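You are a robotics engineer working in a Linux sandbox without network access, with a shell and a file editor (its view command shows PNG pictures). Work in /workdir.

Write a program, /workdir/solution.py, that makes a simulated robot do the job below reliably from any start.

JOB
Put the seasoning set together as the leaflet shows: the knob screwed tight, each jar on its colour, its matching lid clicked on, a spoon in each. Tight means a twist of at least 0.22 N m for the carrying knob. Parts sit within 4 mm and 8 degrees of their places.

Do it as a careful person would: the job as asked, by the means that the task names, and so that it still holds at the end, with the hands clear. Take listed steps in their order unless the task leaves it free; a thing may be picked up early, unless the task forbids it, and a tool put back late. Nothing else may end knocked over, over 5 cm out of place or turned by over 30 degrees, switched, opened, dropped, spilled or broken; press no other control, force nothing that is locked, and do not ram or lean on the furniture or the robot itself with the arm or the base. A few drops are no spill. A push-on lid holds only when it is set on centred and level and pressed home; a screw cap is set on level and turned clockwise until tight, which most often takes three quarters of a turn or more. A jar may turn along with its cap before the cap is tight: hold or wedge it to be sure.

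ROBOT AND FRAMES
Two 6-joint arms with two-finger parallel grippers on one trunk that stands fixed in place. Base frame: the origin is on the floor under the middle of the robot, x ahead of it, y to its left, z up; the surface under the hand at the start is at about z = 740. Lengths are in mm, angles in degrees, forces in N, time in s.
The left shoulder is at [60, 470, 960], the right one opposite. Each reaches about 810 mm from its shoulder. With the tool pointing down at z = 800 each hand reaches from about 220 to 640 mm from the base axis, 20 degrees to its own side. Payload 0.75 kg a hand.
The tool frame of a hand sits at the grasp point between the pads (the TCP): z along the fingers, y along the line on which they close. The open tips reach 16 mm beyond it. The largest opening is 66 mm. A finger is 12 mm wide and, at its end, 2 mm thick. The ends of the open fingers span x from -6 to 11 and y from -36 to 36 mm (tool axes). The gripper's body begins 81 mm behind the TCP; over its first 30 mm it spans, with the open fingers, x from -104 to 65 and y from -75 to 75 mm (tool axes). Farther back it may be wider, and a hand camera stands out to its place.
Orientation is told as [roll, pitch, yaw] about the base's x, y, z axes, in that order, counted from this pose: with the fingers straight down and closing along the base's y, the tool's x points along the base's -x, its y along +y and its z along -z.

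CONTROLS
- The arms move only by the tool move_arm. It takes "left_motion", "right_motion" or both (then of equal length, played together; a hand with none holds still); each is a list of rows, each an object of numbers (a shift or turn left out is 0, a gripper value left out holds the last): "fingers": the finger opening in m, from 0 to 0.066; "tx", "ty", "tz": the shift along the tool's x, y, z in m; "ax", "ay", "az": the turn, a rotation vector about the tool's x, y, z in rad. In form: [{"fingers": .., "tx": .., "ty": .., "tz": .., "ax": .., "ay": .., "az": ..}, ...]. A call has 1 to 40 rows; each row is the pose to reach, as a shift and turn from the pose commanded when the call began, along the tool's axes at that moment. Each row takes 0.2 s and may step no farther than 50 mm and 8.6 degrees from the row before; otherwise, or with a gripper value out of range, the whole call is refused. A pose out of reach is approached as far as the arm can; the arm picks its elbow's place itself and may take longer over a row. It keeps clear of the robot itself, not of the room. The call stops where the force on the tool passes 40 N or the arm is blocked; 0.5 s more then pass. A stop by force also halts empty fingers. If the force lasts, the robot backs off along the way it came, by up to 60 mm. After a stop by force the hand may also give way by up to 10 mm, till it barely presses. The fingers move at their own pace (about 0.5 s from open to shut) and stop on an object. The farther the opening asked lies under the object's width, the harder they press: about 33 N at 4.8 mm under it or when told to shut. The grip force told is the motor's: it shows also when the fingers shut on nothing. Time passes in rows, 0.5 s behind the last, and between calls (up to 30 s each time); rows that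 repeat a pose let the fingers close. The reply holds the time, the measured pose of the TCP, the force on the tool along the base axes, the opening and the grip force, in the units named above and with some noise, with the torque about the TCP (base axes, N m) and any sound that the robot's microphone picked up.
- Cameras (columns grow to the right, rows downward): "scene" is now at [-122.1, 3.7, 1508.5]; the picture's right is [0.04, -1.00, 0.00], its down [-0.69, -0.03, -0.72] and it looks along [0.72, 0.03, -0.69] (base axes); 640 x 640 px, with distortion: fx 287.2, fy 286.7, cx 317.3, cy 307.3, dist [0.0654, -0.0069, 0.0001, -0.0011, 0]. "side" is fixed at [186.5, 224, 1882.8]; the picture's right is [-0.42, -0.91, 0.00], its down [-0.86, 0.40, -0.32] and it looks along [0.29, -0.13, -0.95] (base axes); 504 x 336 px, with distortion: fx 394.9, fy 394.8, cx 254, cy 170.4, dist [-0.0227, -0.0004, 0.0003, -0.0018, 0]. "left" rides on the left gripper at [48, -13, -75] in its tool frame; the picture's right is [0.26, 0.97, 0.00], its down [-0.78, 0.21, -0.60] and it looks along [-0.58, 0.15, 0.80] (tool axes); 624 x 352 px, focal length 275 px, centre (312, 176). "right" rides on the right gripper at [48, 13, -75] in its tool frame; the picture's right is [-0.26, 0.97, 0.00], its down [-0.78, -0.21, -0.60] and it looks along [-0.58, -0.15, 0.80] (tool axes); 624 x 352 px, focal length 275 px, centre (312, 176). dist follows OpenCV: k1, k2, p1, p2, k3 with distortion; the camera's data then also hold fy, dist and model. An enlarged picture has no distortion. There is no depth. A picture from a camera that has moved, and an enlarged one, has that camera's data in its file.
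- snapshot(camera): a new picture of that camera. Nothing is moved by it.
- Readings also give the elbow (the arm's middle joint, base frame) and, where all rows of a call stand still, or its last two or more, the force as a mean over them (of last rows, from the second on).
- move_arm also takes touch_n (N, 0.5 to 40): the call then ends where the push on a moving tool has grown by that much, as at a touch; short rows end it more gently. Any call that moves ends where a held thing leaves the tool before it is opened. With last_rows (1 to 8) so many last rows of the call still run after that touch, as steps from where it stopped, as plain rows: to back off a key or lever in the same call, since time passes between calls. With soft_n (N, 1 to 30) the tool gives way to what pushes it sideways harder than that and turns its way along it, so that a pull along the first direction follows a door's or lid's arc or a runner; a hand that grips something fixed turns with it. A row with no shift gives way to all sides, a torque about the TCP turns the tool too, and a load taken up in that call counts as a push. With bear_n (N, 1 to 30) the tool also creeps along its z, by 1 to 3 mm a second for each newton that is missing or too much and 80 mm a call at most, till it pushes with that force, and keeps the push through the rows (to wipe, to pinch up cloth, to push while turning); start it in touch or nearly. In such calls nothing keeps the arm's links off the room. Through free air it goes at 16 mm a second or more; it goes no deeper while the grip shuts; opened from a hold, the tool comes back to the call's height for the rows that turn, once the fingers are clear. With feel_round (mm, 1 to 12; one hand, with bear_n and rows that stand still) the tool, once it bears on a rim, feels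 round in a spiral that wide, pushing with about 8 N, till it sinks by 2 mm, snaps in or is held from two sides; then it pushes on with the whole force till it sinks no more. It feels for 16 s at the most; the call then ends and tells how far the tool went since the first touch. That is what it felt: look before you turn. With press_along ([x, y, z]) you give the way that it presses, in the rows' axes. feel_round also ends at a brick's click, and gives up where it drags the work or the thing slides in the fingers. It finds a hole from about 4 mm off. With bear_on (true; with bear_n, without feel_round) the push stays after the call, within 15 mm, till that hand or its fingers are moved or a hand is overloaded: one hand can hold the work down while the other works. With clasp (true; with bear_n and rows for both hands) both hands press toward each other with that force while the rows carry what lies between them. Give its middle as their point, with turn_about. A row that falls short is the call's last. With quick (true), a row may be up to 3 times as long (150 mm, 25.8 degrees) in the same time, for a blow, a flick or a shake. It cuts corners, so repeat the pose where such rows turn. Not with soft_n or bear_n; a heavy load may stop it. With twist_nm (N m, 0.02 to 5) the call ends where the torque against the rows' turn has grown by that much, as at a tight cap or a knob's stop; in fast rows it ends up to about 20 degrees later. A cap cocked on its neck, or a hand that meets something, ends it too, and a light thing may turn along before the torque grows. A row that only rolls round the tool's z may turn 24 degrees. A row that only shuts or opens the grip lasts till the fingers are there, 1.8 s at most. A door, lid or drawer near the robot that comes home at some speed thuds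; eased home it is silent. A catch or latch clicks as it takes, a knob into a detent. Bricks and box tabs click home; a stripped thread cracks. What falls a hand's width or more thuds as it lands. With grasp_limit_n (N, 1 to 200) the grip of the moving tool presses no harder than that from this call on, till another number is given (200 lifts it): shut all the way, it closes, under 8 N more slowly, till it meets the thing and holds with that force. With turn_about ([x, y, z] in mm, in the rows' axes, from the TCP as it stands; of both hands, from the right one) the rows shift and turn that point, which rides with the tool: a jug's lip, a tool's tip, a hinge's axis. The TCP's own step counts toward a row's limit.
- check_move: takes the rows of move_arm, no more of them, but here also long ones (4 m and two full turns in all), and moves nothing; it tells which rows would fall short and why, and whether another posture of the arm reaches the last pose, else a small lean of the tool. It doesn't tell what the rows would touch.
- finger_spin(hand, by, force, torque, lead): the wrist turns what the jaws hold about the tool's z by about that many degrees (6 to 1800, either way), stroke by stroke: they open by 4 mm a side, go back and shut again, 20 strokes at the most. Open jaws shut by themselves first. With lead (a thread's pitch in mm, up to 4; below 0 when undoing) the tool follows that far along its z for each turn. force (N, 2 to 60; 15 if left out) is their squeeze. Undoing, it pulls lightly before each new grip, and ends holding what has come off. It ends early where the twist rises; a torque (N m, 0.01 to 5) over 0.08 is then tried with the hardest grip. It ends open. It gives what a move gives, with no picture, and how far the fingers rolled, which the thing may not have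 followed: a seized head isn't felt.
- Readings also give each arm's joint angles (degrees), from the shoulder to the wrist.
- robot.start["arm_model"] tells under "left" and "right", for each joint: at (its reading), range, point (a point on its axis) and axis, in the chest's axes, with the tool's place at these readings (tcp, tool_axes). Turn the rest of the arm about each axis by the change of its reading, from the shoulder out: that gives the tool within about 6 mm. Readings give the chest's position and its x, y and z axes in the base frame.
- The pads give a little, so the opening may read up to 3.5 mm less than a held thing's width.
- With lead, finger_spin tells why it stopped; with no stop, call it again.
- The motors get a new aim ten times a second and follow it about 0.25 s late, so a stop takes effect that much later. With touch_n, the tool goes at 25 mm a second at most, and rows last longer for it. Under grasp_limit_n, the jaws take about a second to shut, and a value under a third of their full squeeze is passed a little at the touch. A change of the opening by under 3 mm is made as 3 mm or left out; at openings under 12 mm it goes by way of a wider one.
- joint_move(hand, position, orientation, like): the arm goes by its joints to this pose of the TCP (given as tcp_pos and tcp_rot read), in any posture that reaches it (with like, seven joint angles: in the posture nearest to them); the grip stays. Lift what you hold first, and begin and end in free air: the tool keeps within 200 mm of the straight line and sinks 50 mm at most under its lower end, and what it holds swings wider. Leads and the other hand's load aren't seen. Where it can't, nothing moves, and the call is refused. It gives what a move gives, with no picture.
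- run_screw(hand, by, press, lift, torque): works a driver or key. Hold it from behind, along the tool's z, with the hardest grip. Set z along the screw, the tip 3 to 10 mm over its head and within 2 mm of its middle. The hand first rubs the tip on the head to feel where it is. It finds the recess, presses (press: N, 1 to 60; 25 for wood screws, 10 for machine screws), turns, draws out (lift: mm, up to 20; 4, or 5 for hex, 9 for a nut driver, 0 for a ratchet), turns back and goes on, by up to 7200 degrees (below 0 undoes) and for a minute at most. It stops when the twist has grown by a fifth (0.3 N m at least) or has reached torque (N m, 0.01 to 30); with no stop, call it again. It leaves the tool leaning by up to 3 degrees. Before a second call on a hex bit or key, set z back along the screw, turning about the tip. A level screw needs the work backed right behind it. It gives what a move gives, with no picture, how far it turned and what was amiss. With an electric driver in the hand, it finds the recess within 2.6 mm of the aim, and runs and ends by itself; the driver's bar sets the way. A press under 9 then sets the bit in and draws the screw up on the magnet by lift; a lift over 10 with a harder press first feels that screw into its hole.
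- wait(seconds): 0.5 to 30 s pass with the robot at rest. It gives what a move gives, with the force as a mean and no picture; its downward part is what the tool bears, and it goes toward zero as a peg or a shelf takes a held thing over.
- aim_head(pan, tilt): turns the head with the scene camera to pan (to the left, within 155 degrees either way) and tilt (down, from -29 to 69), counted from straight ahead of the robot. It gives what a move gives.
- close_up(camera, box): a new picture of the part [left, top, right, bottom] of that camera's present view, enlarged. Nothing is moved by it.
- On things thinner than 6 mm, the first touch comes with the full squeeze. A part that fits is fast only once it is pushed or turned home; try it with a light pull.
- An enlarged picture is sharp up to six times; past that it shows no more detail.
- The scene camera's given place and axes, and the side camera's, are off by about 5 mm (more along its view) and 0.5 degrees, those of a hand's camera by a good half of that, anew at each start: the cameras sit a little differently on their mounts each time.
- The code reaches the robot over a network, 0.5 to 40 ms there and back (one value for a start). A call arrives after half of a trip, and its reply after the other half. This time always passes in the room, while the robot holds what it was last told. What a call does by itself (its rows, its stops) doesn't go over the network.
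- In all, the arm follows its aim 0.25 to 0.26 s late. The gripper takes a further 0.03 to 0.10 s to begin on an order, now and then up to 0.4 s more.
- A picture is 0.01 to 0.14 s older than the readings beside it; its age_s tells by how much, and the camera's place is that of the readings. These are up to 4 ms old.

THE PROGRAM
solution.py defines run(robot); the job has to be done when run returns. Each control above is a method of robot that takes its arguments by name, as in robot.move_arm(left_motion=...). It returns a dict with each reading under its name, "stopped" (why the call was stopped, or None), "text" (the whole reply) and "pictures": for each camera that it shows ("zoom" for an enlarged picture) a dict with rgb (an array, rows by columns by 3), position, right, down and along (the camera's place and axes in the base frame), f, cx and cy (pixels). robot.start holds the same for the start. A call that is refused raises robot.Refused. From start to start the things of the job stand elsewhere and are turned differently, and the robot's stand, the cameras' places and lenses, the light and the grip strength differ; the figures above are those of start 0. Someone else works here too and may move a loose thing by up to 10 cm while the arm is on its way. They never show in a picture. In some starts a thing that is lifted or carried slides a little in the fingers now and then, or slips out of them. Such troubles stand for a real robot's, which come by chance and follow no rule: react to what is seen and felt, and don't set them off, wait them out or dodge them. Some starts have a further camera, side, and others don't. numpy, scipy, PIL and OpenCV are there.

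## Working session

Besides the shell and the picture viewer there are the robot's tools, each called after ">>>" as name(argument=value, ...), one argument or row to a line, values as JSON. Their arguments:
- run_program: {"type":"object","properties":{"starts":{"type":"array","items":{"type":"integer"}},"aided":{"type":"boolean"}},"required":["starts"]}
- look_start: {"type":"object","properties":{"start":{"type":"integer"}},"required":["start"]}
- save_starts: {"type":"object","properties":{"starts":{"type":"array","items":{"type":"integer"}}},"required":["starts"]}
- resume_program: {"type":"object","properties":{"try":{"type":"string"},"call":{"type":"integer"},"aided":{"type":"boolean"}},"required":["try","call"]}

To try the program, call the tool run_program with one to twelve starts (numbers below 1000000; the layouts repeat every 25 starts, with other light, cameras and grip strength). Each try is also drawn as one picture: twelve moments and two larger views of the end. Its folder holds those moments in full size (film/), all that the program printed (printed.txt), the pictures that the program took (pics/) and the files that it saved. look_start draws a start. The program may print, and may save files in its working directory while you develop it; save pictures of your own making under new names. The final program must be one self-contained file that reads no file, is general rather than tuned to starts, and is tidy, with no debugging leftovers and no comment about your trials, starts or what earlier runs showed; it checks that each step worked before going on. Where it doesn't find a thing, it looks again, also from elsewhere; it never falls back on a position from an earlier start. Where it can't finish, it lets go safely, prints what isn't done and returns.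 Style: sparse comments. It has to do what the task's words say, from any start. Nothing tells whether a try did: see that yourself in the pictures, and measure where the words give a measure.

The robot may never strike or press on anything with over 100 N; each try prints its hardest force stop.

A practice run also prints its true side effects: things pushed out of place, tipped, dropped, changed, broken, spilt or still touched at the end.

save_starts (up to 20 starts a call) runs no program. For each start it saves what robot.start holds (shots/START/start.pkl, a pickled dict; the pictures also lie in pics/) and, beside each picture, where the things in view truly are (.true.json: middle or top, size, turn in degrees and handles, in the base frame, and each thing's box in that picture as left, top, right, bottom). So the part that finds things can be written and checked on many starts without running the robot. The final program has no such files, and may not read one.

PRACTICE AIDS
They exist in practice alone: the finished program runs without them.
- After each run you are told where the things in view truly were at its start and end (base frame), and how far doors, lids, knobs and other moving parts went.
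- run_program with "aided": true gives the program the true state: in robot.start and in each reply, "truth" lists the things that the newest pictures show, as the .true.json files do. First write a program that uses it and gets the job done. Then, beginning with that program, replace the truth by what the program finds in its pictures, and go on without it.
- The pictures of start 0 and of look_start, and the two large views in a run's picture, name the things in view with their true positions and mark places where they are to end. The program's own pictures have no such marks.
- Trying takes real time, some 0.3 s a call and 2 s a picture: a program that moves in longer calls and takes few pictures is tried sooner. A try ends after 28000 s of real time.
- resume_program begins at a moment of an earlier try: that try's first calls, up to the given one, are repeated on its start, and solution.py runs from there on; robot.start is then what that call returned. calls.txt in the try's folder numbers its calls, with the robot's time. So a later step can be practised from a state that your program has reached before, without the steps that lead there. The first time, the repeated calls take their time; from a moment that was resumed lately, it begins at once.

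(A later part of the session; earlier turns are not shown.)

```bash
cd /workdir && cat src/40_arm* src/50_room*
```

```text
# ---------------------------------------------------------------- the arms

UPPER_ARM, FOREARM, HAND, ELBOW_BEND = 305.9, 300.0, 199.7, 11.31
LOWEST, HIGHEST = np.array([[-100, -98, 28, -125, 11, -168], [100, 68.5, 165, 125, 121, 168]], float)
SAG = np.array([0, 0.118, 0.086, 0.6, 0.38, 0])           # degrees per N m of the arm's own weight
GIVE = np.array([0, 0.27, 0.25, 2.0, 1.0, 0])             # degrees per N m of a load
FRICTION = np.array([0.13, 0.65, 0.33, 0.1, 0.15, 0.18])  # degrees by which a joint trails its aim
TOOL_DOWN = np.diag([-1.0, 1.0, -1.0])
WIDE = 66.0


class Mishap(Exception):
    """A step that did not work and may be tried again."""


def eased(count):
    """Fractions of a way that start and end gently, about `count` at full pace."""
    steps = np.ones(int(np.ceil(max(count - 1, 0))) + 2)
    steps[[0, -1]] = 0.6, 0.4
    return np.cumsum(steps) / steps.sum()


def gripper_points(width):
    return np.vstack([PALM.cloud(10.0)] + [FINGERS[s].cloud(6.0) + (0, s * width / 2, 0) for s in FINGERS])


class Arm:
    """One arm. Its joints q are the true ones: the readings plus calibrated offsets."""

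    def __init__(self, robot, side):
        self.robot, self.side, self.sign = robot, side, 1 if side == 'left' else -1
        self.shoulder = np.array([60, 470 * self.sign, 960.0])
        self.offset, self.bias, self.way, self.load = np.zeros(6), np.zeros(6), np.zeros(6), 0.0
        self.tool, self.held, self.hold, self.parked, self.clicked = Frame(pose()), None, None, False, False
        self.fingers = {s: Frame(pose(), self.tool, FINGERS[s]) for s in FINGERS}
        self.body = [Frame(pose(), self.tool, PALM), *self.fingers.values()]
        self.read(robot.start)
        self.mount = inv(self.tool.T) @ camera_pose(robot.start['pictures'][side])
        self.camera = Frame(self.mount.copy(), self.tool)
        self.resume()

    def links(self, q):
        """The tool's pose, the joints' axes, the wrist and the elbow."""
        A = rot(2, q[..., 0])
        B = A @ rot(1, q[..., 1] + q[..., 2])
        C = B @ rot(2, q[..., 3])
        R = C @ rot(1, q[..., 4]) @ rot(2, q[..., 5])
        elbow = self.shoulder + (A @ rot(1, q[..., 1] + ELBOW_BEND))[..., 2] * UPPER_ARM
        wrist = elbow + B[..., 2] * FOREARM
        axes = A[..., 2], A[..., 1], A[..., 1], B[..., 2], C[..., 1], R[..., 2]
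        return pose(wrist + R[..., 2] * HAND, R), axes, wrist, elbow

    def radial(self, points):
        return norm((points - self.shoulder)[..., :2])

    def fk(self, q):
        return self.links(q)[0]

    def ik(self, T, stretch=605.5):
        R = T[..., :3, :3]
        w = T[..., :3, 3] - R[..., 2] * HAND - self.shoulder
        d = np.clip(norm(w), np.abs(w[..., 2]) + 20, stretch)
        bend = np.arccos(np.clip((d * d - UPPER_ARM ** 2 - FOREARM ** 2) / (2 * UPPER_ARM * FOREARM), -1, 1))
        lean = np.arccos(w[..., 2] / d) - np.arctan2(FOREARM * np.sin(bend), UPPER_ARM + FOREARM * np.cos(bend))
        M = (rot(2, heading(w)) @ rot(1, (lean + bend) / DEG)).swapaxes(-1, -2) @ R
        return np.stack([heading(w), lean / DEG - ELBOW_BEND, bend / DEG + ELBOW_BEND, heading(M[..., 2]),
                         np.arccos(np.clip(M[..., 2, 2], -1, 1)) / DEG,
                         np.arctan2(M[..., 2, 1], -M[..., 2, 0]) / DEG], -1)

    def reaches(self, T):
        q = self.ik(T)
        return np.all((q > LOWEST) & (q < HIGHEST), -1)

    def droop(self, q):
        T, axes, wrist, elbow = self.links(q)
        pivots = self.shoulder, self.shoulder, elbow, wrist, wrist, wrist

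        def torques(point):
            return np.array([np.cross(UP, point - pivot) @ axis for pivot, axis in zip(pivots, axes)]) * 9.81e-3

        own = 0.9 * (torques(elbow) + torques(wrist)) * (0, 1, 1, 0, 0, 0) + 0.8 * torques(apply(T, (-8, 0, -100)))
        return SAG * own + GIVE * self.load * torques(T[:3, 3])

    def read(self, reply):
        roll, pitch, yaw = reply[self.side + '_tcp_rot']
        self.locate(pose(reply[self.side + '_tcp_pos'], rot(2, yaw) @ rot(1, pitch) @ rot(0, roll) @ TOOL_DOWN))
        self.width, self.twist = reply[self.side + '_gripper_width'], -self.fk(self.q - self.offset)[:3, 2] @ reply[self.side + '_ft_torque']
        self.clicked |= any(sound in str(reply.get('heard')) for sound in ('click', 'snap'))
        for s, finger in self.fingers.items():
            finger.T = pose((0, s * self.width / 2, 0))
        return reply

    def locate(self, reading):
        self.q = self.ik(reading, 605.9) + self.offset
        self.tool.T = self.fk(self.q)

    def adjust(self, offset):
        change, self.offset = offset - self.offset, offset
        self.q, self.goal, self.wish = self.q + change, self.goal + change, self.wish + change
        self.tool.T = self.fk(self.q)

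    def aim_for(self, q):
        return self.fk(q - self.offset - self.droop(q) + FRICTION * self.way + self.bias)

    def resume(self):
        """Takes up from where the arm stands, after a call that left its command unknown."""
        self.goal, self.wish, self.synced = self.q, self.q + self.bias, False
        self.aim = self.aim_for(self.q)

    def sync(self):
        """Makes the robot's commanded pose known again by an absolute move."""
        aim = self.aim_for(self.goal)
        turn = Rotation.from_matrix(aim[:3, :3] @ TOOL_DOWN).as_euler('xyz', degrees=True)
        like = np.insert(self.goal * [-self.sign, 1, 1, -self.sign, 1, -self.sign], 2, 0)
        try:
            self.read(self.robot.joint_move(hand=self.side, position=aim[:3, 3].tolist(), orientation=turn.tolist(),
                                            like=like.tolist()))
            self.aim, self.synced = aim, True
        except self.robot.Refused:
            pass

    def send(self, aims, width=None, **options):
        rows = []
        for aim in aims:
            twist = to_twist(inv(self.aim) @ aim) * [1e-3, 1e-3, 1e-3, 1, 1, 1]
            rows.append(dict(zip(('tx', 'ty', 'tz', 'ax', 'ay', 'az'), twist.tolist())))
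            if width is not None:
                rows[-1]['fingers'] = float(np.clip(width, 0, WIDE)) / 1000
        reply = self.read(self.robot.move_arm(**{self.side + '_motion': rows}, **options))
        self.aim, self.parked = aims[-1], False
        if reply['stopped']:
            self.load = max(self.load, 0)
            self.resume()
        return reply

    def follow(self, path, width=None):
        """Runs through joint positions, aiming so as to make up for sag and friction."""
        aims = [self.aim]
        for q in path:
            change = q + self.bias - self.wish
            self.way = np.where(np.abs(change) > 0.015, np.sign(change), self.way)
            self.goal, self.wish, last = q, q + self.bias, aims[-1]
            step = to_twist(inv(last) @ self.aim_for(q))
            parts = int(max(norm(step[:3]) / 48, norm(step[3:]) / DEG / 8.3)) + 1
            aims += [last @ from_twist(step * (k + 1) / parts) for k in range(parts)]
        aims = aims[1:]
        while aims:
            count = next((k for k, aim in enumerate(aims[:40]) if norm(to_twist(inv(self.aim) @ aim)[3:]) > 2.7), 40)
            stopped = self.send(aims[:count], width)['stopped']
            if stopped or norm((self.aim_for(self.q) - self.aim)[:3, 3]) > 25:
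                if not stopped:
                    self.send([self.aim @ from_twist(to_twist(inv(self.aim) @ self.aim_for(self.q)) * s) for s in eased(8)])
                self.resume()
                raise Mishap(f'the {self.side} arm did not get through: {stopped or "it fell short"}')
            aims = aims[count:]

    def straight(self, start, end, pace=30.0):
        step = to_twist(inv(start) @ end)
        count = max(norm(step[:3]) / pace, norm(step[3:]) / DEG / (pace / 5))
        return [self.ik(start @ from_twist(step * s), 601) for s in eased(count)]

    def swing(self, start, end):
        a, b = self.ik(start, 601), self.ik(end, 601)
        poses = self.fk(np.linspace(a, b, 13))
        steps = np.array([to_twist(inv(p) @ r) for p, r in zip(poses, poses[1:])])
        count = 12 * max(norm(steps[:, :3]).max() / 42, norm(steps[:, 3:]).max() / DEG / 7.5, abs(b[2] - a[2]) / 100)
        return [a + (b - a) * s for s in eased(count * (1 + 3 * self.load))]

    def move(self, T, pace=30.0, width=None):
        self.follow(self.straight(self.fk(self.goal), T, pace), width)

    def roll(self, to, pace, **options):
        """Turns the last joint alone to that angle; tells why it stopped, if it did."""
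        turn = to - self.goal[5]
        aims = self.aim @ flat(0, 0, turn * eased(abs(turn) / pace), 0)
        self.goal, self.wish = self.goal + np.eye(6)[5] * turn, self.wish + np.eye(6)[5] * turn
        return self.send(aims, **options)['stopped']

    def press(self, force):
        """Pushes straight down by aiming beyond the goal as far as that force would bend the arm."""
        start, end, aims = self.load, -force / 9.81, []
        for self.load in start + (end - start) * eased(3 * abs(end - start)):
            aims.append(self.aim_for(self.goal))
        return self.send(aims)['stopped']

    def miss(self, point=(0, 0, 10)):
        return apply(self.tool.T, point) - apply(self.fk(self.goal), point)

    def trim(self, point=(0, 0, 10), gain=0.7):
        """Lets waist, shoulder and wrist make up, in the next move, for what the point now misses."""
        joints = [0, 1, 4]
        nudged = apply(self.fk(self.goal + np.eye(6)[joints]), point) - apply(self.fk(self.goal), point)
        change = np.linalg.solve(nudged @ nudged.T + 0.3 * np.eye(3), nudged @ -np.maximum(self.miss(point), (-9, -9, -3)))
        self.bias[joints] += np.clip(gain * change, -1.5, 1.5)

    def rest(self):
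        """Stops pressing: aims at where the tool is."""
        self.goal, self.wish, self.way = self.q, self.q + self.bias, np.zeros(6)
        self.follow([self.goal])

    def grip(self, width):
        self.send([self.aim], width)
        for _ in range(3):
            before = self.width
            if abs(before - width) < 2.5:
                break
            self.send([self.aim])
            if abs(self.width - before) < 0.4:
                break

    def view(self, points=None, zoom=2.5):
        """A picture from the hand camera, enlarged round the points if any are given."""
        if points is None:
            picture = self.robot.snapshot(camera=self.side)['pictures'][self.side]
        else:
            P = apply(inv(self.camera.world), points)
            box = crop(P[:, :2] / np.maximum(P[:, 2:], 20) * 275 + (312, 176), (624, 352), zoom)
            picture = self.robot.close_up(camera=self.side, box=box)['pictures']['zoom']
        self.locate(camera_pose(picture) @ inv(self.mount))
        return View(picture, self.camera, [*self.fingers.values(), *self.other.body])

    def view_from(self, T, picture=None):
        """A view that stays where it is, with the tool at T; blank if no picture is given."""
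        tool = Frame(T.copy())
        picture = picture or {'rgb': np.zeros((352, 624, 3)), 'f': 275, 'cx': 312, 'cy': 176}
        return View(picture, Frame(self.camera.T, tool), [Frame(f.T, tool, f.shape) for f in self.fingers.values()])

    def still(self):
        picture = self.view().picture
        return self.view_from(self.tool.T, picture)

    def outline(self, T, width, held=True):
        """Points on the gripper, the forearm and what is held, for these tool poses."""
        parts = [gripper_points(width)]
        if held and self.held:
            parts.append(apply(self.held.T, self.held.shape.cloud(7.0)))
        _, _, wrist, elbow = self.links(self.ik(T))
        line = wrist[..., None, :] + (elbow - wrist)[..., None, :] * np.linspace(0, 1, 16)[:, None]
        forearm = [line + (x, y, -40) for x, y in ((25, 25), (-25, 25), (25, -25), (-25, -25), (0, 0))]
        return np.concatenate([apply(T, np.vstack(parts))] + forearm, -2)


# ---------------------------------------------------------------- room to move in

CELL, CORNER, CELLS = 2.0, np.array([60.0, -800.0]), (440, 800)
MARGINS = np.array([0, 2, 4, 8, 12, 18, 26])
GRID = np.dstack([CORNER + CELL * np.indices(CELLS).transpose(1, 2, 0), np.full(CELLS, TABLE)])
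TRUNK = Frame(pose(), None, Shape().box((-200, -600, 700), (140, 600, 912)))
SURROUNDINGS = (200 * ((GRID[..., 0] > 820) | (np.abs(GRID[..., 1]) > 720)) + 175 * (GRID[..., 0] < 144)).astype(np.float32)


def cells(points):
    index = ((points[..., :2] - CORNER) / CELL + 0.5).astype(int)
    return np.clip(index[..., 0], 0, CELLS[0] - 1), np.clip(index[..., 1], 0, CELLS[1] - 1)


def grown(image, radius):
    size = 2 * int(round(radius)) + 1
    return cv2.dilate(image, cv2.getStructuringElement(cv2.MORPH_ELLIPSE, (size, size)))


def stamped(points):
    heights = np.zeros(CELLS, np.float32)
    np.maximum.at(heights, cells(points), (points[:, 2] - TABLE).astype(np.float32))
    return cv2.morphologyEx(heights, cv2.MORPH_CLOSE, np.ones((3, 3)))


def bare_table(view):
    """The largest table-coloured part of the picture that no sharp edge divides."""
    contrast = np.sqrt(blur(view.tensor[..., 0] + view.tensor[..., 2], 1.2))
    table = np.uint8((view.colours['table'] > 0.5) & (contrast < 0.012 + 1.5 * np.median(contrast)))
    _, labels, stats, _ = cv2.connectedComponentsWithStats(cv2.erode(table, np.ones((5, 5))))
    return grown(np.float32(labels == np.argmax(np.r_[0, stats[1:, cv2.CC_STAT_AREA]])), 5)


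def carve(overview, views, things):
    """The table's extent, and the greatest heights that unknown things on it can have."""
    points, tables = GRID[::2, ::2], {view: bare_table(view) for view in [overview, *views]}

    def empty(points, views):
        return np.any([(sample(tables[v], v.project(points)) > 0.8) & ((points - v.camera.pos) @ v.camera.axis > 20)
                       for v in views], 0)

    bare = empty(points, [overview])
    surface = cv2.fillConvexPoly(np.uint8(bare), cv2.convexHull(np.argwhere(bare)[:, ::-1].astype(np.int32)), 1)
    odd = (sample(overview.colours['clear'], overview.project(points)) > 0.9) & (cv2.erode(surface, np.ones((5, 5))) > 0)
    odd &= ~empty(points, tables)
    odd[odd] = overview.visible(points[odd], things, -9.0, glass=False)
    count, patches = cv2.connectedComponents(cv2.morphologyEx(np.uint8(odd), cv2.MORPH_OPEN, np.ones((7, 7))))
    between = grown(stamped(np.vstack([apply(t.world, t.shape.cloud()) for t in things])), 20)[::2, ::2] > 0
    odd = np.isin(patches, [k for k in range(1, count) if between[patches == k].mean() < 0.85])
    levels = np.arange(10, 251, 10)
    above = empty(points[odd][:, None] + levels[:, None] * UP, tables)
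    heights = np.zeros(odd.shape, np.float32)
    heights[odd] = np.where(above.any(1), levels[above.argmax(1)], levels[-1])
    return np.kron(surface, np.ones((2, 2), np.uint8)), np.maximum(np.kron(heights, np.ones((2, 2), np.float32)), SURROUNDINGS)


class Relief:
    """Heights above the table, grown by each of the margins. All below them counts as solid."""

    def __init__(self, heights):
        self.heights, layers = heights, []
        for margin, step in zip(MARGINS, np.diff(MARGINS, prepend=0)):
            heights = grown(heights, step / CELL)
            layers.append(np.where(heights > 0, heights + 0.8 * margin, 1.0) + TABLE)
        self.layers = np.stack(layers, -1).astype(np.float32)

    def open(self, points):
        """Whether the points keep well away from everything, the table included."""
        return (self.clearance(points) >= 18) & (points[..., 2].min(-1) > TABLE + 17)

    def clearance(self, points):
        """The largest margin that each set of points keeps; below zero for a collision."""
        kept = (points[..., 2:] > self.layers[cells(points)]).all(-2).sum(-1)
        return np.r_[-5, MARGINS][kept]
```

```bash
cd /workdir && cat src/60_eyes*
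```

```text
# ---------------------------------------------------------------- getting about and keeping track of things

TURNS = np.arange(0, 360, 7.5)


def strain(q, load=0.0):
    """How awkward a posture is. With the elbow nearly straight, friction reads as a large force."""
    return (q[..., 5] / 130) ** 2 + (q[..., 3] / 70) ** 2 + (np.maximum(58 + 50 * load - q[..., 2], 0) / 14) ** 2


class Eyes:
    """Knows where the things and the obstacles are, and moves the hands between them."""

    def __init__(self, robot):
        self.robot = robot
        self.arms = self.left, self.right = Arm(robot, 'left'), Arm(robot, 'right')
        self.left.other, self.right.other = self.right, self.left
        self.things, self.missing, self.wanted, self.head = [], [], (), None
        self.surface, self.clutter = np.zeros(CELLS, np.uint8), SURROUNDINGS
        self.failures, self.random = 0, np.random.default_rng(0)

    def note(self, *a):
        pass

    def varied(self, cost):
        """Costs that are shaken more after each failure, so that a new try differs from the last."""
        return cost + min(self.failures, 3) * 1.2 * self.random.random(np.shape(cost))

    def others(self, thing):
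        return [t for t in self.things if t is not thing]

    def holder(self, thing):
        return next((arm for arm in self.arms if arm.tool in thing.chain()), None)

    def heights(self, without=()):
        clouds = [apply(t.world, t.shape.cloud()) for t in self.things if not self.holder(t) and t not in without]
        return np.maximum(self.clutter, stamped(np.vstack(clouds + [np.zeros((1, 3))])))

    def relief(self, without=(), arm=None):
        heights = self.heights(without)
        if arm is not None and not arm.parked:
            heights = np.maximum(heights, grown(stamped(arm.outline(arm.tool.T, arm.width)), 8))
        return Relief(heights)

    def travel(self, arm, T, width=None):
        """Goes to a pose over everything in the way, no higher than needed."""
        relief, start = self.relief(arm=arm.other), arm.fk(arm.goal)
        for level in np.arange(min(start[2, 3], T[2, 3]), 1100, 15).tolist() + [1100]:
            a, b = (shifted(P, UP * max(level - P[2, 3], 0)) for P in (start, T))
            between = arm.fk(np.linspace(arm.ik(a, 601), arm.ik(b, 601), 2 * len(arm.swing(a, b))))
            if relief.open(arm.outline(between, max(arm.width, width or 0))).all():
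                break
        arm.bias = np.zeros(6)
        rise, fall = (arm.straight(p, r) if abs(p[2, 3] - r[2, 3]) > 1 else [] for p, r in ((start, a), (b, T)))
        if not arm.synced or width not in (None, arm.width) and rise:
            arm.follow(rise)
            rise = []
        if not arm.synced:
            arm.sync()
        arm.follow(rise + arm.swing(a, b) + fall, width)
        if norm(arm.miss()) > 11 + 20 * arm.load:
            arm.resume()
            raise Mishap(f'the {arm.side} arm did not arrive')

    def park(self, *arms):
        for arm in arms:
            if not arm.parked:
                self.travel(arm, pose((300, 560 * arm.sign, 1040), TOOL_DOWN), None if arm.held else WIDE)
                arm.parked = True

    def viewpoints(self, arm, point, distance, tilts, spins=(0,)):
        """Poses from which the hand camera sees the point clear of the fingers, and their costs."""
        spot = apply(arm.camera.T, distance * unit((0, -0.33, 1)))
        grid = np.array(list(itertools.product(TURNS[::2], tilts, spins)), float)
        R = rot(2, grid[:, 0]) @ rot(1, 180 - grid[:, 1]) @ rot(2, grid[:, 2])
        poses = pose(point - R @ spot, R)
        poses = poses[arm.reaches(poses)]
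        poses = poses[self.relief(arm=arm.other).open(arm.outline(poses, WIDE))]
        return poses, strain(arm.ik(poses))

    def overview(self):
        """The whole work area, joined from enlarged pictures of the head camera."""
        self.park(*self.arms)
        if self.head is None:
            self.robot.aim_head(pan=0, tilt=45)
            picture = self.robot.snapshot(camera='scene')['pictures']['scene']
            self.head = Frame(camera_pose(picture))
            view = View(picture, self.head)
            uv = view.project(list(itertools.product((185, 810), (-590, 620), (TABLE, TABLE + 110))))
            lo, hi, side = np.maximum(uv.min(0), 0), np.minimum(uv.max(0), view.size), round(view.f / 2)
            columns, rows = (np.linspace(a, b - side, int(np.ceil((b - a - 8) / (side - 8)))) for a, b in zip(lo, hi))
            self.tiles = [[int(x), int(y), int(x) + side, int(y) + side] for x in columns for y in rows]
        tiles = [self.robot.close_up(camera='scene', box=box)['pictures']['zoom'] for box in self.tiles]
        return View(mosaic(tiles), self.head, [TRUNK])

    def group(self, thing):
        """The thing and all that it carries."""
        return [t for t in self.things if thing in t.chain()]

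    def lose(self, thing):
        for each in self.group(thing):
            each.attach(None)
            each.doubtful = True
            self.things.remove(each)
            self.missing.append(each)

    def take_stock(self, view, needed=FOUND):
        """Searches the view for all that is missing."""
        absent = set()
        for thing in list(self.missing):
            last = thing.T
            score = 0 if thing.name in absent else search([view], thing, self.things)
            if score > needed - 0.07 * min(self.failures, 3) * (thing in self.wanted):
                self.missing.remove(thing)
                self.things.append(thing)
                thing.doubtful |= score < SURE or not thing.upright and thing.kind != 'spoon'
                self.note('found ' + thing.name, view, [Outline(view, thing, self.things)], thing.middle.round())
            else:
                thing.T = last
                absent.add(thing.name)

    def track(self, view, thing):
        """Follows a large thing, with all that it carries, that may have been pushed some way."""
        last, results = thing.T, []
        for turn, radius in [(0, 8)] + [(turn, 120) for turn in (0, 9, -9, 18, -18, 27, -27, 36, -36)]:
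            thing.T = last @ flat(0, 0, turn, 0)
            for shift in (radius, 4):
                outlines, _ = fit([(view, self.group(thing), shift)], {thing: freedom((shift, shift, 0.5), (0.2, 0.2, 3))}, self.things)
            results.append((support(outlines), thing.T))
            if results[-1][0] > 0.6:
                break
        thing.T = max(results, key=lambda r: r[0])[1]

    def survey(self):
        """Checks from the head that the loose things are where they were, and searches for those that are not."""
        view = self.overview()
        for thing in [t for t in self.things if t.parent is None]:
            last = thing.T
            if thing.kind in ('stand', 'rack', 'peg board'):
                self.track(view, thing)
            elif view.visible(apply(last, thing.shape.cloud(6.0)), self.others(thing)).mean() > 0.75:
                if refine([view], thing, self.others(thing)) < FOUND - 0.05:
                    thing.T = last
                    self.lose(thing)
        self.take_stock(view)
        return view

    def hunt(self, things, overview):
        """Searches with the hand cameras until one of the things turns up, first where the head cannot see."""
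        near = (grown(self.surface, 15) > 0) & (grown(self.heights(), 0) < 30)
        spots = GRID[::10, ::10][near[::10, ::10]] + 12 * UP
        spots = spots[np.all((spots[:, :2] > AREA[0]) & (spots[:, :2] < AREA[1]), 1)]
        worth = np.where(overview.visible(spots, self.things, -8.0), 0.01, 1.0)
        for thing in things:
            worth += 0.3 * (norm(spots - thing.middle) < 110)
        close = norm(spots[:, None] - spots) < 90
        for _ in range(14):
            if any(thing in self.things for thing in things):
                return
            i = np.argmax((close @ worth) * (worth > 0.3 * worth.max()))
            arm = min(self.arms, key=lambda a: a.radial(spots[i]))
            self.park(arm.other)
            poses, cost = self.viewpoints(arm, spots[i], 260, (0, 15, 30, 45), (-60, 0, 60))
            poses, cost = poses[np.argsort(cost)[:70]], np.sort(cost)[:70]
            seen = [arm.view_from(T).visible(spots[close[i]], self.things, -4.0) for T in poses]
            if seen:
                best = np.argmax(np.dot(seen, worth[close[i]]) / (1 + 0.05 * cost))
                self.travel(arm, poses[best], WIDE)
                self.take_stock(arm.still(), FOUND + 0.05)
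                worth[np.flatnonzero(close[i])[seen[best]]] *= 0.01
            worth[close[i]] *= 0.5

    def look_at(self, arm, thing, near=np.zeros((0, 4, 4))):
        """Brings the hand's camera to see the thing: from one of the near poses if they will do, else from a new side."""
        near = near[arm.reaches(near)]
        near = near[self.relief(arm=arm.other).open(arm.outline(near, WIDE))]
        poses, cost = self.viewpoints(arm, thing.middle, 210, (0, 15, 30, 45, 55), (-60, 0, 60))
        cost += 7 + 3 * poses[:, 2, 2] + 6 * ramp(norm((poses @ arm.camera.T)[:, :3, 3] - arm.camera.pos), 170, 60)
        best = np.argsort(cost)[:40]
        poses, cost = np.concatenate([near, poses[best]]), np.r_[0.1 * np.arange(len(near)), cost[best]]
        if not len(poses):
            raise Mishap(f'the {arm.side} hand cannot get a view of the {thing.name}')
        points = apply(thing.world, thing.shape.cloud(thing.shape.radius / 3))
        seen = [(view.visible(points, self.others(thing), -1.0) & view.inside(view.project(points), 12)).mean()
                for view in map(arm.view_from, poses)]
        self.travel(arm, poses[np.argmin(self.varied(cost) + 14 * ramp(np.array(seen), 0.8, 0))], WIDE)

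    def examine(self, thing):
        """Settles how a thing rests by looking at it closely from two sides."""
        arm, views = min(self.arms, key=lambda a: a.radial(thing.pos)), []
        self.park(arm.other)
        for _ in range(2):
            self.look_at(arm, thing)
            views.append(arm.still())
        last, thing.doubtful = thing.T, False
        score = settle(views, thing, self.others(thing))
        for view in views:
            self.note('examine ' + thing.name, view, [Outline(view, thing, self.things)], round(score, 2), thing.middle.round(), thing.axis.round(2))
        if score < FOUND:
            thing.T = last
            thing.not_at.append(thing.middle)
            self.lose(thing)
            raise Mishap(f'the {thing.name} is not where it seemed to be')

    def locate(self, *things):
        """One of these things, searched for if need be."""
        if not any(thing in self.things for thing in things):
            self.wanted = things
            self.hunt(things, self.survey())
        found = [thing for thing in things if thing in self.things]
        if not found:
            raise Mishap(f'the {things[0].name} is nowhere to be seen')
        return found

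    def calibrate_camera(self, arm):
        """Finds where the camera sits on the hand from the look of the open fingers."""
        picture = self.robot.close_up(camera=arm.side, box=[170, 50, 454, 210])['pictures']['zoom']
        results = []
        for depth in (0, -3.5, 3.5, -7, 7):
            arm.camera.T = arm.mount @ pose((0, 0, depth))
            outlines, _ = fit([(View(picture, arm.camera), list(arm.fingers.values()), 6)],
                              {arm.camera: freedom((2.5, 2.5, 3.5), 0.2)})
            results.append((support(outlines), arm.camera.T))
        arm.camera.T = max(results, key=lambda r: r[0])[1]

    def solve_offsets(self, sightings, overview):
        """Finds the joints' offsets from where the tools were seen to be, and shifts the scene to suit."""
        centre = flat(500, 0)
        prior = np.r_[np.tile((1, 1, 1, 3, 3, 3), 2), 10, 10, 1]

        def shift(x):
            return centre @ flat(*x[12:], 0) @ inv(centre)

        def misfit(x):
            rows = [x / prior]
            for arm, reading, view, whiten in sightings:
                tool = arm.fk(reading + (x[:6] if arm is self.left else x[6:12]))
                rows.append(whiten @ to_twist(inv(shift(x) @ view.camera.parent.T) @ tool))
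            return np.concatenate(rows)

        x = least_squares(misfit, np.zeros(15), loss='soft_l1', f_scale=2).x
        self.misfit = x, misfit(x)
        for frame in self.things + [overview.camera] + [s[2].camera.parent for s in sightings]:
            frame.T = shift(x) @ frame.T
        self.left.adjust(x[:6])
        self.right.adjust(x[6:12])

    def calibrate_arms(self, stand, overview):
        """Looks at the things from several postures to learn the joints' offsets; returns the views."""
        sightings = []
        for arm in self.arms:
            self.park(arm.other)
            marks = sorted((t for t in self.things if t.kind in ('lid', 'guard', 'rack')), key=lambda t: arm.radial(t.pos))
            poses, first = [], []
            for mark in [stand] + marks[:3 if arm is self.right else 2]:
                found, cost = self.viewpoints(arm, mark.pos + 25 * UP, 270, (0, 15, 30, 45), (-70, 0, 70))
                poses += list(found[np.argsort(cost)][np.sort(cost) < 3])
                first = first or len(poses)
            q, chosen = arm.ik(np.array(poses)) * (2, 1.5, 1.5, 1, 1, 0.7), [0]
            while len(chosen) < 7:
                chosen.append(np.argmax(norm(q[:first if len(chosen) < 4 else None, None] - q[chosen]).min(1)))
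            for k, i in enumerate(chosen[:2] + sorted(chosen[2:], key=lambda i: q[i, 5] * np.sign(-q[chosen[1], 5]))):
                self.travel(arm, poses[i], WIDE)
                view = arm.still()
                tool, bodies = view.camera.parent, [stand] if k < 2 else self.things
                for radius in (50 if k < 2 else 20, 0):
                    outlines, spread = fit([(view, bodies, radius)], {tool: freedom(8, 3)}, self.things)
                self.note('calibrate', view, outlines)
                if support(outlines) > 0.5:
                    whiten = np.linalg.inv(np.linalg.cholesky(2 * spread[tool] + freedom(0.8, 0.2) ** 2))
                    sightings.append((arm, arm.q - arm.offset, view, whiten))
                    self.solve_offsets(sightings, overview)
        views = [s[2] for s in sightings]
        fit([(view, self.things, 0) for view in views + [overview]],
            {self.head: freedom(4, 0.4), **{t: t.resting(3) for t in self.things}, **{v.camera.parent: freedom(2, 0.5) for v in views}})
        self.solve_offsets(sightings, overview)
        return views
```

```bash
cd /workdir && cat src/70_hands*
```

```text
# ---------------------------------------------------------------- picking and placing

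STEEP = (0, 10, 20, 28, -10, -20, -30)
TILTS = STEEP + (36, 42, 46, 49, 52, -42, -49)
UNDER = tuple(range(90, 271, 10))
ASKEW = tuple(sign * tilt for tilt in range(46, 157, 5) for sign in (1, -1))
SPOON_GRIPS = {'stem': ASKEW, 'spoon': ASKEW}
Goal = collections.namedtuple('Goal', 'poses costs hovers')
Plan = collections.namedtuple('Plan', 'cost arm grip grasp')


def grasps(grip, tilts):
    """Tool poses in a part's frame, by tilt from its axis and by turn about it. The guard's hub holds in eight turns."""
    height, depth, _ = GRIPS[grip]
    R = rot(2, TURNS[3::6] if grip == 'guard' else TURNS) @ rot(1, 180 - np.asarray(tilts, float)[:, None])
    return pose(UP * height - R @ (0 if grip == 'knob' else 3, 0, 16 - depth), R)


def opening(grip, spare=24):
    return min(GRIPS[grip][2] + spare * (0.55 if grip == 'stem' else 1), WIDE)


def crowding(clearance):
    return np.interp(clearance, (-5, 0, 2, 4, 8, 12, 18, 26), (np.inf, 40, 12, 5, 2, 0.8, 0.3, 0))


def corners(thing):
    return apply(thing.world, list(itertools.product(*zip(thing.shape.lo, thing.shape.hi))))


class Hands(Eyes):
    """What the two arms do with single things."""

    reserved = np.zeros(CELLS, bool)

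    def rate(self, arm, poses, width, relief, via=(), load=0.0):
        """The cost of each pose: infinite if it, or one on the way to it, is out of reach or blocked."""
        cost = np.full(poses.shape[:-2], np.inf)
        able = np.all([arm.reaches(T) for T in (poses, *via)], 0)
        if able.any():
            cost[able] = crowding(relief.clearance(arm.outline(poses[able], width, False)))
            cost[able] += strain(arm.ik(poses[able]), load)
        return cost

    def rate_take(self, arm, thing, grip, G, relief):
        T = thing.world @ G
        cost = self.rate(arm, T, opening(grip), relief, [shifted(T, 30 * UP)], WEIGHTS.get(grip, 0))
        cost += 2 * ~arm.reaches(backed(T, 70)) + 5 * (grip == 'spoon' and not thing.upright)
        return cost + (np.arccos(np.clip(-T[..., 2, 2], -1, 1)) / DEG / 30) ** 2 + (T[..., 2, 1] / 0.25) ** 2

    def rate_put(self, arm, goal, grip, G, relief):
        G = G[..., None, :, :]
        return goal.costs + self.rate(arm, goal.poses @ G, opening(grip, 14), relief, [goal.hovers @ G], WEIGHTS.get(grip, 0))

    def plan(self, thing, goal, arms, grips):
        """The best arm and grasp for bringing a thing to the goal, if there is any."""
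        relief, best = self.relief([thing]), None
        for arm, (grip, tilts) in itertools.product(arms, grips.items()):
            G = grasps(grip, tilts)
            cost = self.varied(self.rate_take(arm, thing, grip, G, relief))
            keep = np.isfinite(cost) & (cost.argsort(1).argsort(1) < max(2, 500 // len(goal.poses) if goal else 1))
            keep &= cost < cost.min() + 15
            G, cost = G[keep], cost[keep]
            if len(G) and goal:
                cost += self.rate_put(arm, goal, grip, G, relief).min(1)
            if len(G) and cost.min() < (best.cost if best else np.inf):
                best = Plan(cost.min(), arm, grip, G[np.argmin(cost)])
        return best

    def choose(self, arm, goal):
        """Which of the goal's poses suits the thing as it is held."""
        cost = self.rate_put(arm, goal, arm.hold, inv(arm.held.T), self.relief())
        if not np.isfinite(cost.min()):
            raise Mishap(f'there is no room to put the {arm.held.name} down')
        return np.argmin(cost)

    def room(self, without):
        """For each cell, the distance to the nearest obstacle or to the table's edge."""
        free = (self.heights(without) == 0) & ~self.reserved & (grown(1 - self.surface, 4) == 0)
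        return cv2.distanceTransform(np.uint8(free), cv2.DIST_L2, 5) * CELL

    def free_places(self, thing, arm, user):
        """Places on the table where one arm can put the thing so that the user can take it well."""
        spots = GRID[::4, ::4].reshape(-1, 3)
        spare = self.room([thing])[cells(spots)] - (40 if thing.kind == 'spoon' else thing.shape.hi[0])
        cost = np.interp(spare, (8, 15, 25, 45), (np.inf, 6, 2.5, 0)) + 0.002 * norm(spots - thing.pos)
        cost += (np.maximum(user.radial(spots) - 490, 0) / 60) ** 2 + (np.maximum(300 - spots[:, 0], 0) / 40) ** 2
        cost += (np.maximum(arm.radial(spots) - 600, 0) / 50) ** 2 + (np.maximum(300 - user.radial(spots), 0) / 30) ** 2
        cost[(arm.radial(spots) > 700) | (norm(spots - thing.pos) < 30 * (thing.parent is None))] = np.inf
        stances = thing.stances()[1][::2] if thing.kind == 'spoon' else flat(0, 0, TURNS[::2], 0)
        poses, costs = [], []
        for _ in range(6):
            i = np.argmin(cost)
            poses += list(shifted(stances, spots[i]))
            costs += [cost[i]] * len(stances)
            cost[norm(spots - spots[i]) < 45] = np.inf
        return Goal(np.array(poses), np.array(costs), shifted(np.array(poses), 25 * UP))

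    def sight(self, arm, thing, shift):
        """Measures a thing on the table, and its neighbours, from where the hand is."""
        view, last = arm.view(), thing.T
        outlines, _ = fit([(view, [thing], 2 * shift)], {thing: thing.resting(shift)}, self.things)
        self.note('sight ' + thing.name, view, outlines, (thing.T - last)[:3, 3].round(1))
        if support(outlines) < 0.42:
            thing.T = last
            self.lose(thing)
            raise Mishap(f'the {thing.name} is not where it was')
        for other in self.others(thing) if shift > 5 else ():
            last = other.T
            if other.parent is None and norm(other.middle - thing.middle) < 70 + other.shape.radius:
                if refine([view], other, self.others(other), 5) < FOUND + 0.1:
                    other.T = last

    def play(self, arm, amount):
        """How the held thing may have moved between the fingers."""
        thing = arm.held
        basis = freedom((amount, 0.25, amount), (0.3, amount, 0.3 + amount / 4))
        return thing.unturned(adjoint(inv(thing.T) @ pose((3, 0, 10))) @ basis)

    def holds(self, arm):
        return abs(arm.width - GRIPS[arm.hold][2] + 1.2) < (2.4 if arm.hold == 'stem' else 3.5)

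    def check_hold(self, arm):
        """Makes sure that the thing is still in the fingers, and sees whether it has slid."""
        thing, before = arm.held, arm.held.T.copy()
        if not self.holds(arm):
            raise Mishap(f'the {thing.name} is not in the hand')
        view = arm.view()
        outlines, _ = fit([(view, [thing], 9)], {thing: self.play(arm, 4)}, self.things)
        slid = to_twist(inv(before) @ thing.T)
        self.note('hold ' + thing.name, view, outlines, slid)
        if norm(slid[:3]) < 3 and norm(slid[3:]) < 3 * DEG:
            thing.T = before
            fit([(view, [thing], 0)], {thing: self.play(arm, 0.8)}, self.things)

    def close_on(self, arm, thing, grip, G):
        """Goes the last stretch to the grasp and shuts the fingers."""
        arm.trim()
        T = thing.world @ G
        arm.move(T, 12)
        miss = (inv(arm.tool.T) @ T)[:3, 3]
        arm.grip(0)
        arm.hold = grip
        self.note('gripped', None, None, thing.name, arm.width, miss.round(1))
        if not self.holds(arm):
            arm.grip(opening(grip))
            arm.move(backed(T, 30), 15)
            raise Mishap(f'the fingers missed the {thing.name}')
        return shifted(inv(G), miss * (1, 0, 1))

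    def pick(self, thing, plan):
        """Looks at the thing and lifts it as planned. Does nothing more if the look shows the plan to be poor."""
        _, arm, grip, G = plan
        self.park(arm.other)
        before = self.rate_take(arm, thing, grip, G, self.relief([thing]))
        self.look_at(arm, thing, np.array([shifted(backed(thing.world @ G, back), UP * rise)
                                           for rise in (0, 25, 50, 80) for back in (70, 100, 130, 40, 10)]))
        self.sight(arm, thing, 10)
        if self.rate_take(arm, thing, grip, G, self.relief([thing])) > before + 6:
            return False
        T = thing.world @ G
        self.travel(arm, backed(T, 35) if arm.reaches(backed(T, 35)) else shifted(T, 30 * UP), opening(grip))
        if grip != 'stem':
            self.sight(arm, thing, 3)
        thing.T = self.close_on(arm, thing, grip, G)
        thing.parent, arm.held, arm.load = arm.tool, thing, WEIGHTS.get(grip, 0)
        arm.move(shifted(arm.fk(arm.goal), 25 * UP), 15)
        self.check_hold(arm)
        return True

    def release(self, arm, parent=None):
        thing, arm.load = arm.held, 0
        arm.rest()
        thing.attach(parent)
        arm.held = None
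        arm.grip(opening(arm.hold, 14))

    def stand_off(self, arm, T):
        """A pose straight behind this one from which the hand can travel, clear of the other arm."""
        relief, poses = self.relief(arm=arm.other), [backed(T, back) for back in range(70, 161, 30)]
        return next((P for P in poses if relief.open(arm.outline(P, WIDE))), poses[-1])

    def plan_handover(self, giver, goal):
        """Where the giver should hold the thing out, and how the other hand should take it for the goal."""
        thing, taker, grip = giver.held, giver.other, giver.held.kind
        G = grasps(grip, (0,) if grip == 'knob' else TILTS if grip == 'spoon' else STEEP)[:, ::2].reshape(-1, 4, 4)
        giving = cKDTree(apply(inv(thing.T), gripper_points(opening(giver.hold, 14))))
        gap = giving.query(apply(G, gripper_points(opening(grip))))[0].min(1)
        cost = crowding(gap - 3) + (np.arccos(-G[:, 2, 2].clip(-1, 1)) / DEG / 25) ** 2
        G, cost = G[np.argsort(cost)[:60]], np.sort(cost)[:60]
        cost += self.rate_put(taker, goal, grip, G, self.relief()).min(1)
        grid = np.array(list(itertools.product(TURNS[::2], range(15, 100, 20), TURNS[::2])), float)
        R = rot(2, grid[:, 0]) @ rot(1, 180 - grid[:, 1]) @ rot(2, grid[:, 2])
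        offers = pose(np.array(list(itertools.product((340, 420), (-60, 0, 60), (1010, 1060))), float)[:, None], R).reshape(-1, 4, 4)
        offers = offers[giver.reaches(offers) & giver.reaches(backed(offers, 160))]
        offers = offers[np.argsort(strain(giver.ik(offers)))[:2500]]
        takes = (offers @ thing.T)[:, None] @ G
        cost = cost + strain(giver.ik(offers))[:, None] + strain(taker.ik(takes)) + 4 * np.maximum(takes[..., 2, 2] + 0.3, 0)
        cost[~(taker.reaches(takes) & taker.reaches(backed(takes, 160)))] = np.inf
        i, k = np.unravel_index(np.argmin(cost), cost.shape)
        self.note('handover', None, None, thing.name, cost[i, k].round(1), offers[i][:3, 2:].T.round(2).tolist(), takes[i, k][:3, 2].round(2), G[k][:3, 2].round(2))
        if not np.isfinite(cost[i, k]):
            raise Mishap(f'the {thing.name} cannot be passed to the other hand')
        return offers[i], G[k]

    def hand_over(self, giver, goal):
        thing, taker = giver.held, giver.other
        offer, G = self.plan_handover(giver, goal)
        self.travel(giver, offer)
        self.check_hold(giver)
        self.travel(taker, self.stand_off(taker, thing.world @ G), WIDE)
        for back, width in ((60, WIDE), (28, opening(thing.kind))):
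            taker.move(backed(thing.world @ G, back), 15, width)
            view = taker.view()
            view.blockers = list(taker.fingers.values())
            outlines, _ = fit([(view, [thing, *giver.fingers.values()], back / 5)],
                              {giver.tool: freedom(back / 15, 0.7), thing: self.play(giver, 0.7)}, giver.body)
            self.note('take ' + thing.name, view, outlines, to_twist(inv(giver.fk(giver.q)) @ giver.tool.T))
        grasped = self.close_on(taker, thing, thing.kind, G)
        self.release(giver, taker.tool)
        thing.T, taker.held, taker.load = grasped, thing, WEIGHTS.get(thing.kind, 0)
        giver.move(self.stand_off(giver, giver.fk(giver.goal)), 20)
        self.check_hold(taker)
        return taker

    def set_down(self, arm, goal):
        thing, target = arm.held, goal.poses[self.choose(arm, goal)]
        self.travel(arm, shifted(target @ inv(thing.T), 22 * UP))
        self.check_hold(arm)
        arm.trim()
        arm.move(shifted(target @ inv(thing.T), -2 * UP), 8)
        self.release(arm)
        thing.T = shifted(target, (thing.pos - target[:3, 3]) * (1, 1, 0))
        arm.move(shifted(arm.fk(arm.goal), 25 * UP), 15)

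    def relocate(self, thing, user, depth=0):
        """Puts the thing where the user can take it easily, standing it up if it has fallen over."""
        for _ in range(3):
            self.make_sure_of(thing)
            goals = {arm: self.free_places(thing, arm, user) for arm in self.arms}
            grips = SPOON_GRIPS if thing.kind == 'spoon' else {thing.kind: TILTS}
            plans = [p for arm, goal in goals.items() if (p := self.plan(thing, goal, [arm], grips))]
            if not thing.upright and thing.kind != 'spoon' and (p := self.plan(thing, None, self.arms, {thing.kind + ' foot': UNDER})):
                plans.append(p._replace(cost=p.cost + 20))
            if not plans:
                break
            plan = min(plans, key=lambda p: p.cost)
            self.note('relocate', None, None, thing.name, plan.arm.side, plan.grip, round(plan.cost, 1))
            if self.pick(thing, plan):
                arm = plan.arm if plan.grip in grips else self.hand_over(plan.arm, goals[plan.arm.other])
                return self.set_down(arm, goals[arm])
        near = [t for t in self.others(thing) if t.parent is None and t.kind not in PERIODS and norm(t.middle - thing.middle) < 130]
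        if depth or not near:
            raise Mishap(f'the {thing.name} cannot be taken where it is')
        other = min(near, key=lambda t: self.varied(norm(t.middle - thing.middle) / 10 - t.shape.hi[2] / 10))
        self.relocate(other, min(self.arms, key=lambda a: a.radial(other.pos)), 1)

    def make_sure_of(self, thing):
        self.locate(thing)
        if thing.doubtful and thing.kind not in PERIODS:
            self.examine(thing)

    def fetch(self, thing, goal, arms, tilts, limit=14):
        """Gets the thing into one of these hands, held so that it can go to the goal."""
        for moves in range(6):
            if self.holder(thing):
                return self.holder(thing)
            self.make_sure_of(thing)
            plan = self.plan(thing, goal, arms, {thing.kind: tilts})
            self.note('fetch', None, None, thing.name, plan and (plan.arm.side, round(float(plan.cost), 1), plan.grasp[:3, 2].round(2)))
            lying_spoon = thing.kind == 'spoon' and not thing.upright
            if plan and plan.cost < limit + 8 * moves:
                self.pick(thing, plan)
            elif lying_spoon and (plan := self.plan(thing, None, [a.other for a in arms], SPOON_GRIPS)):
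                self.note('for handover', None, None, plan.arm.side, plan.grip, round(float(plan.cost), 1), (thing.world @ plan.grasp)[:3, 2].round(2))
                if self.pick(thing, plan):
                    self.hand_over(plan.arm, goal)
            else:
                user = min(arms, key=lambda a: a.radial(thing.pos))
                self.relocate(thing, user.other if thing.kind == 'spoon' else user)
        raise Mishap(f'there is no good way to take the {thing.name}')
```

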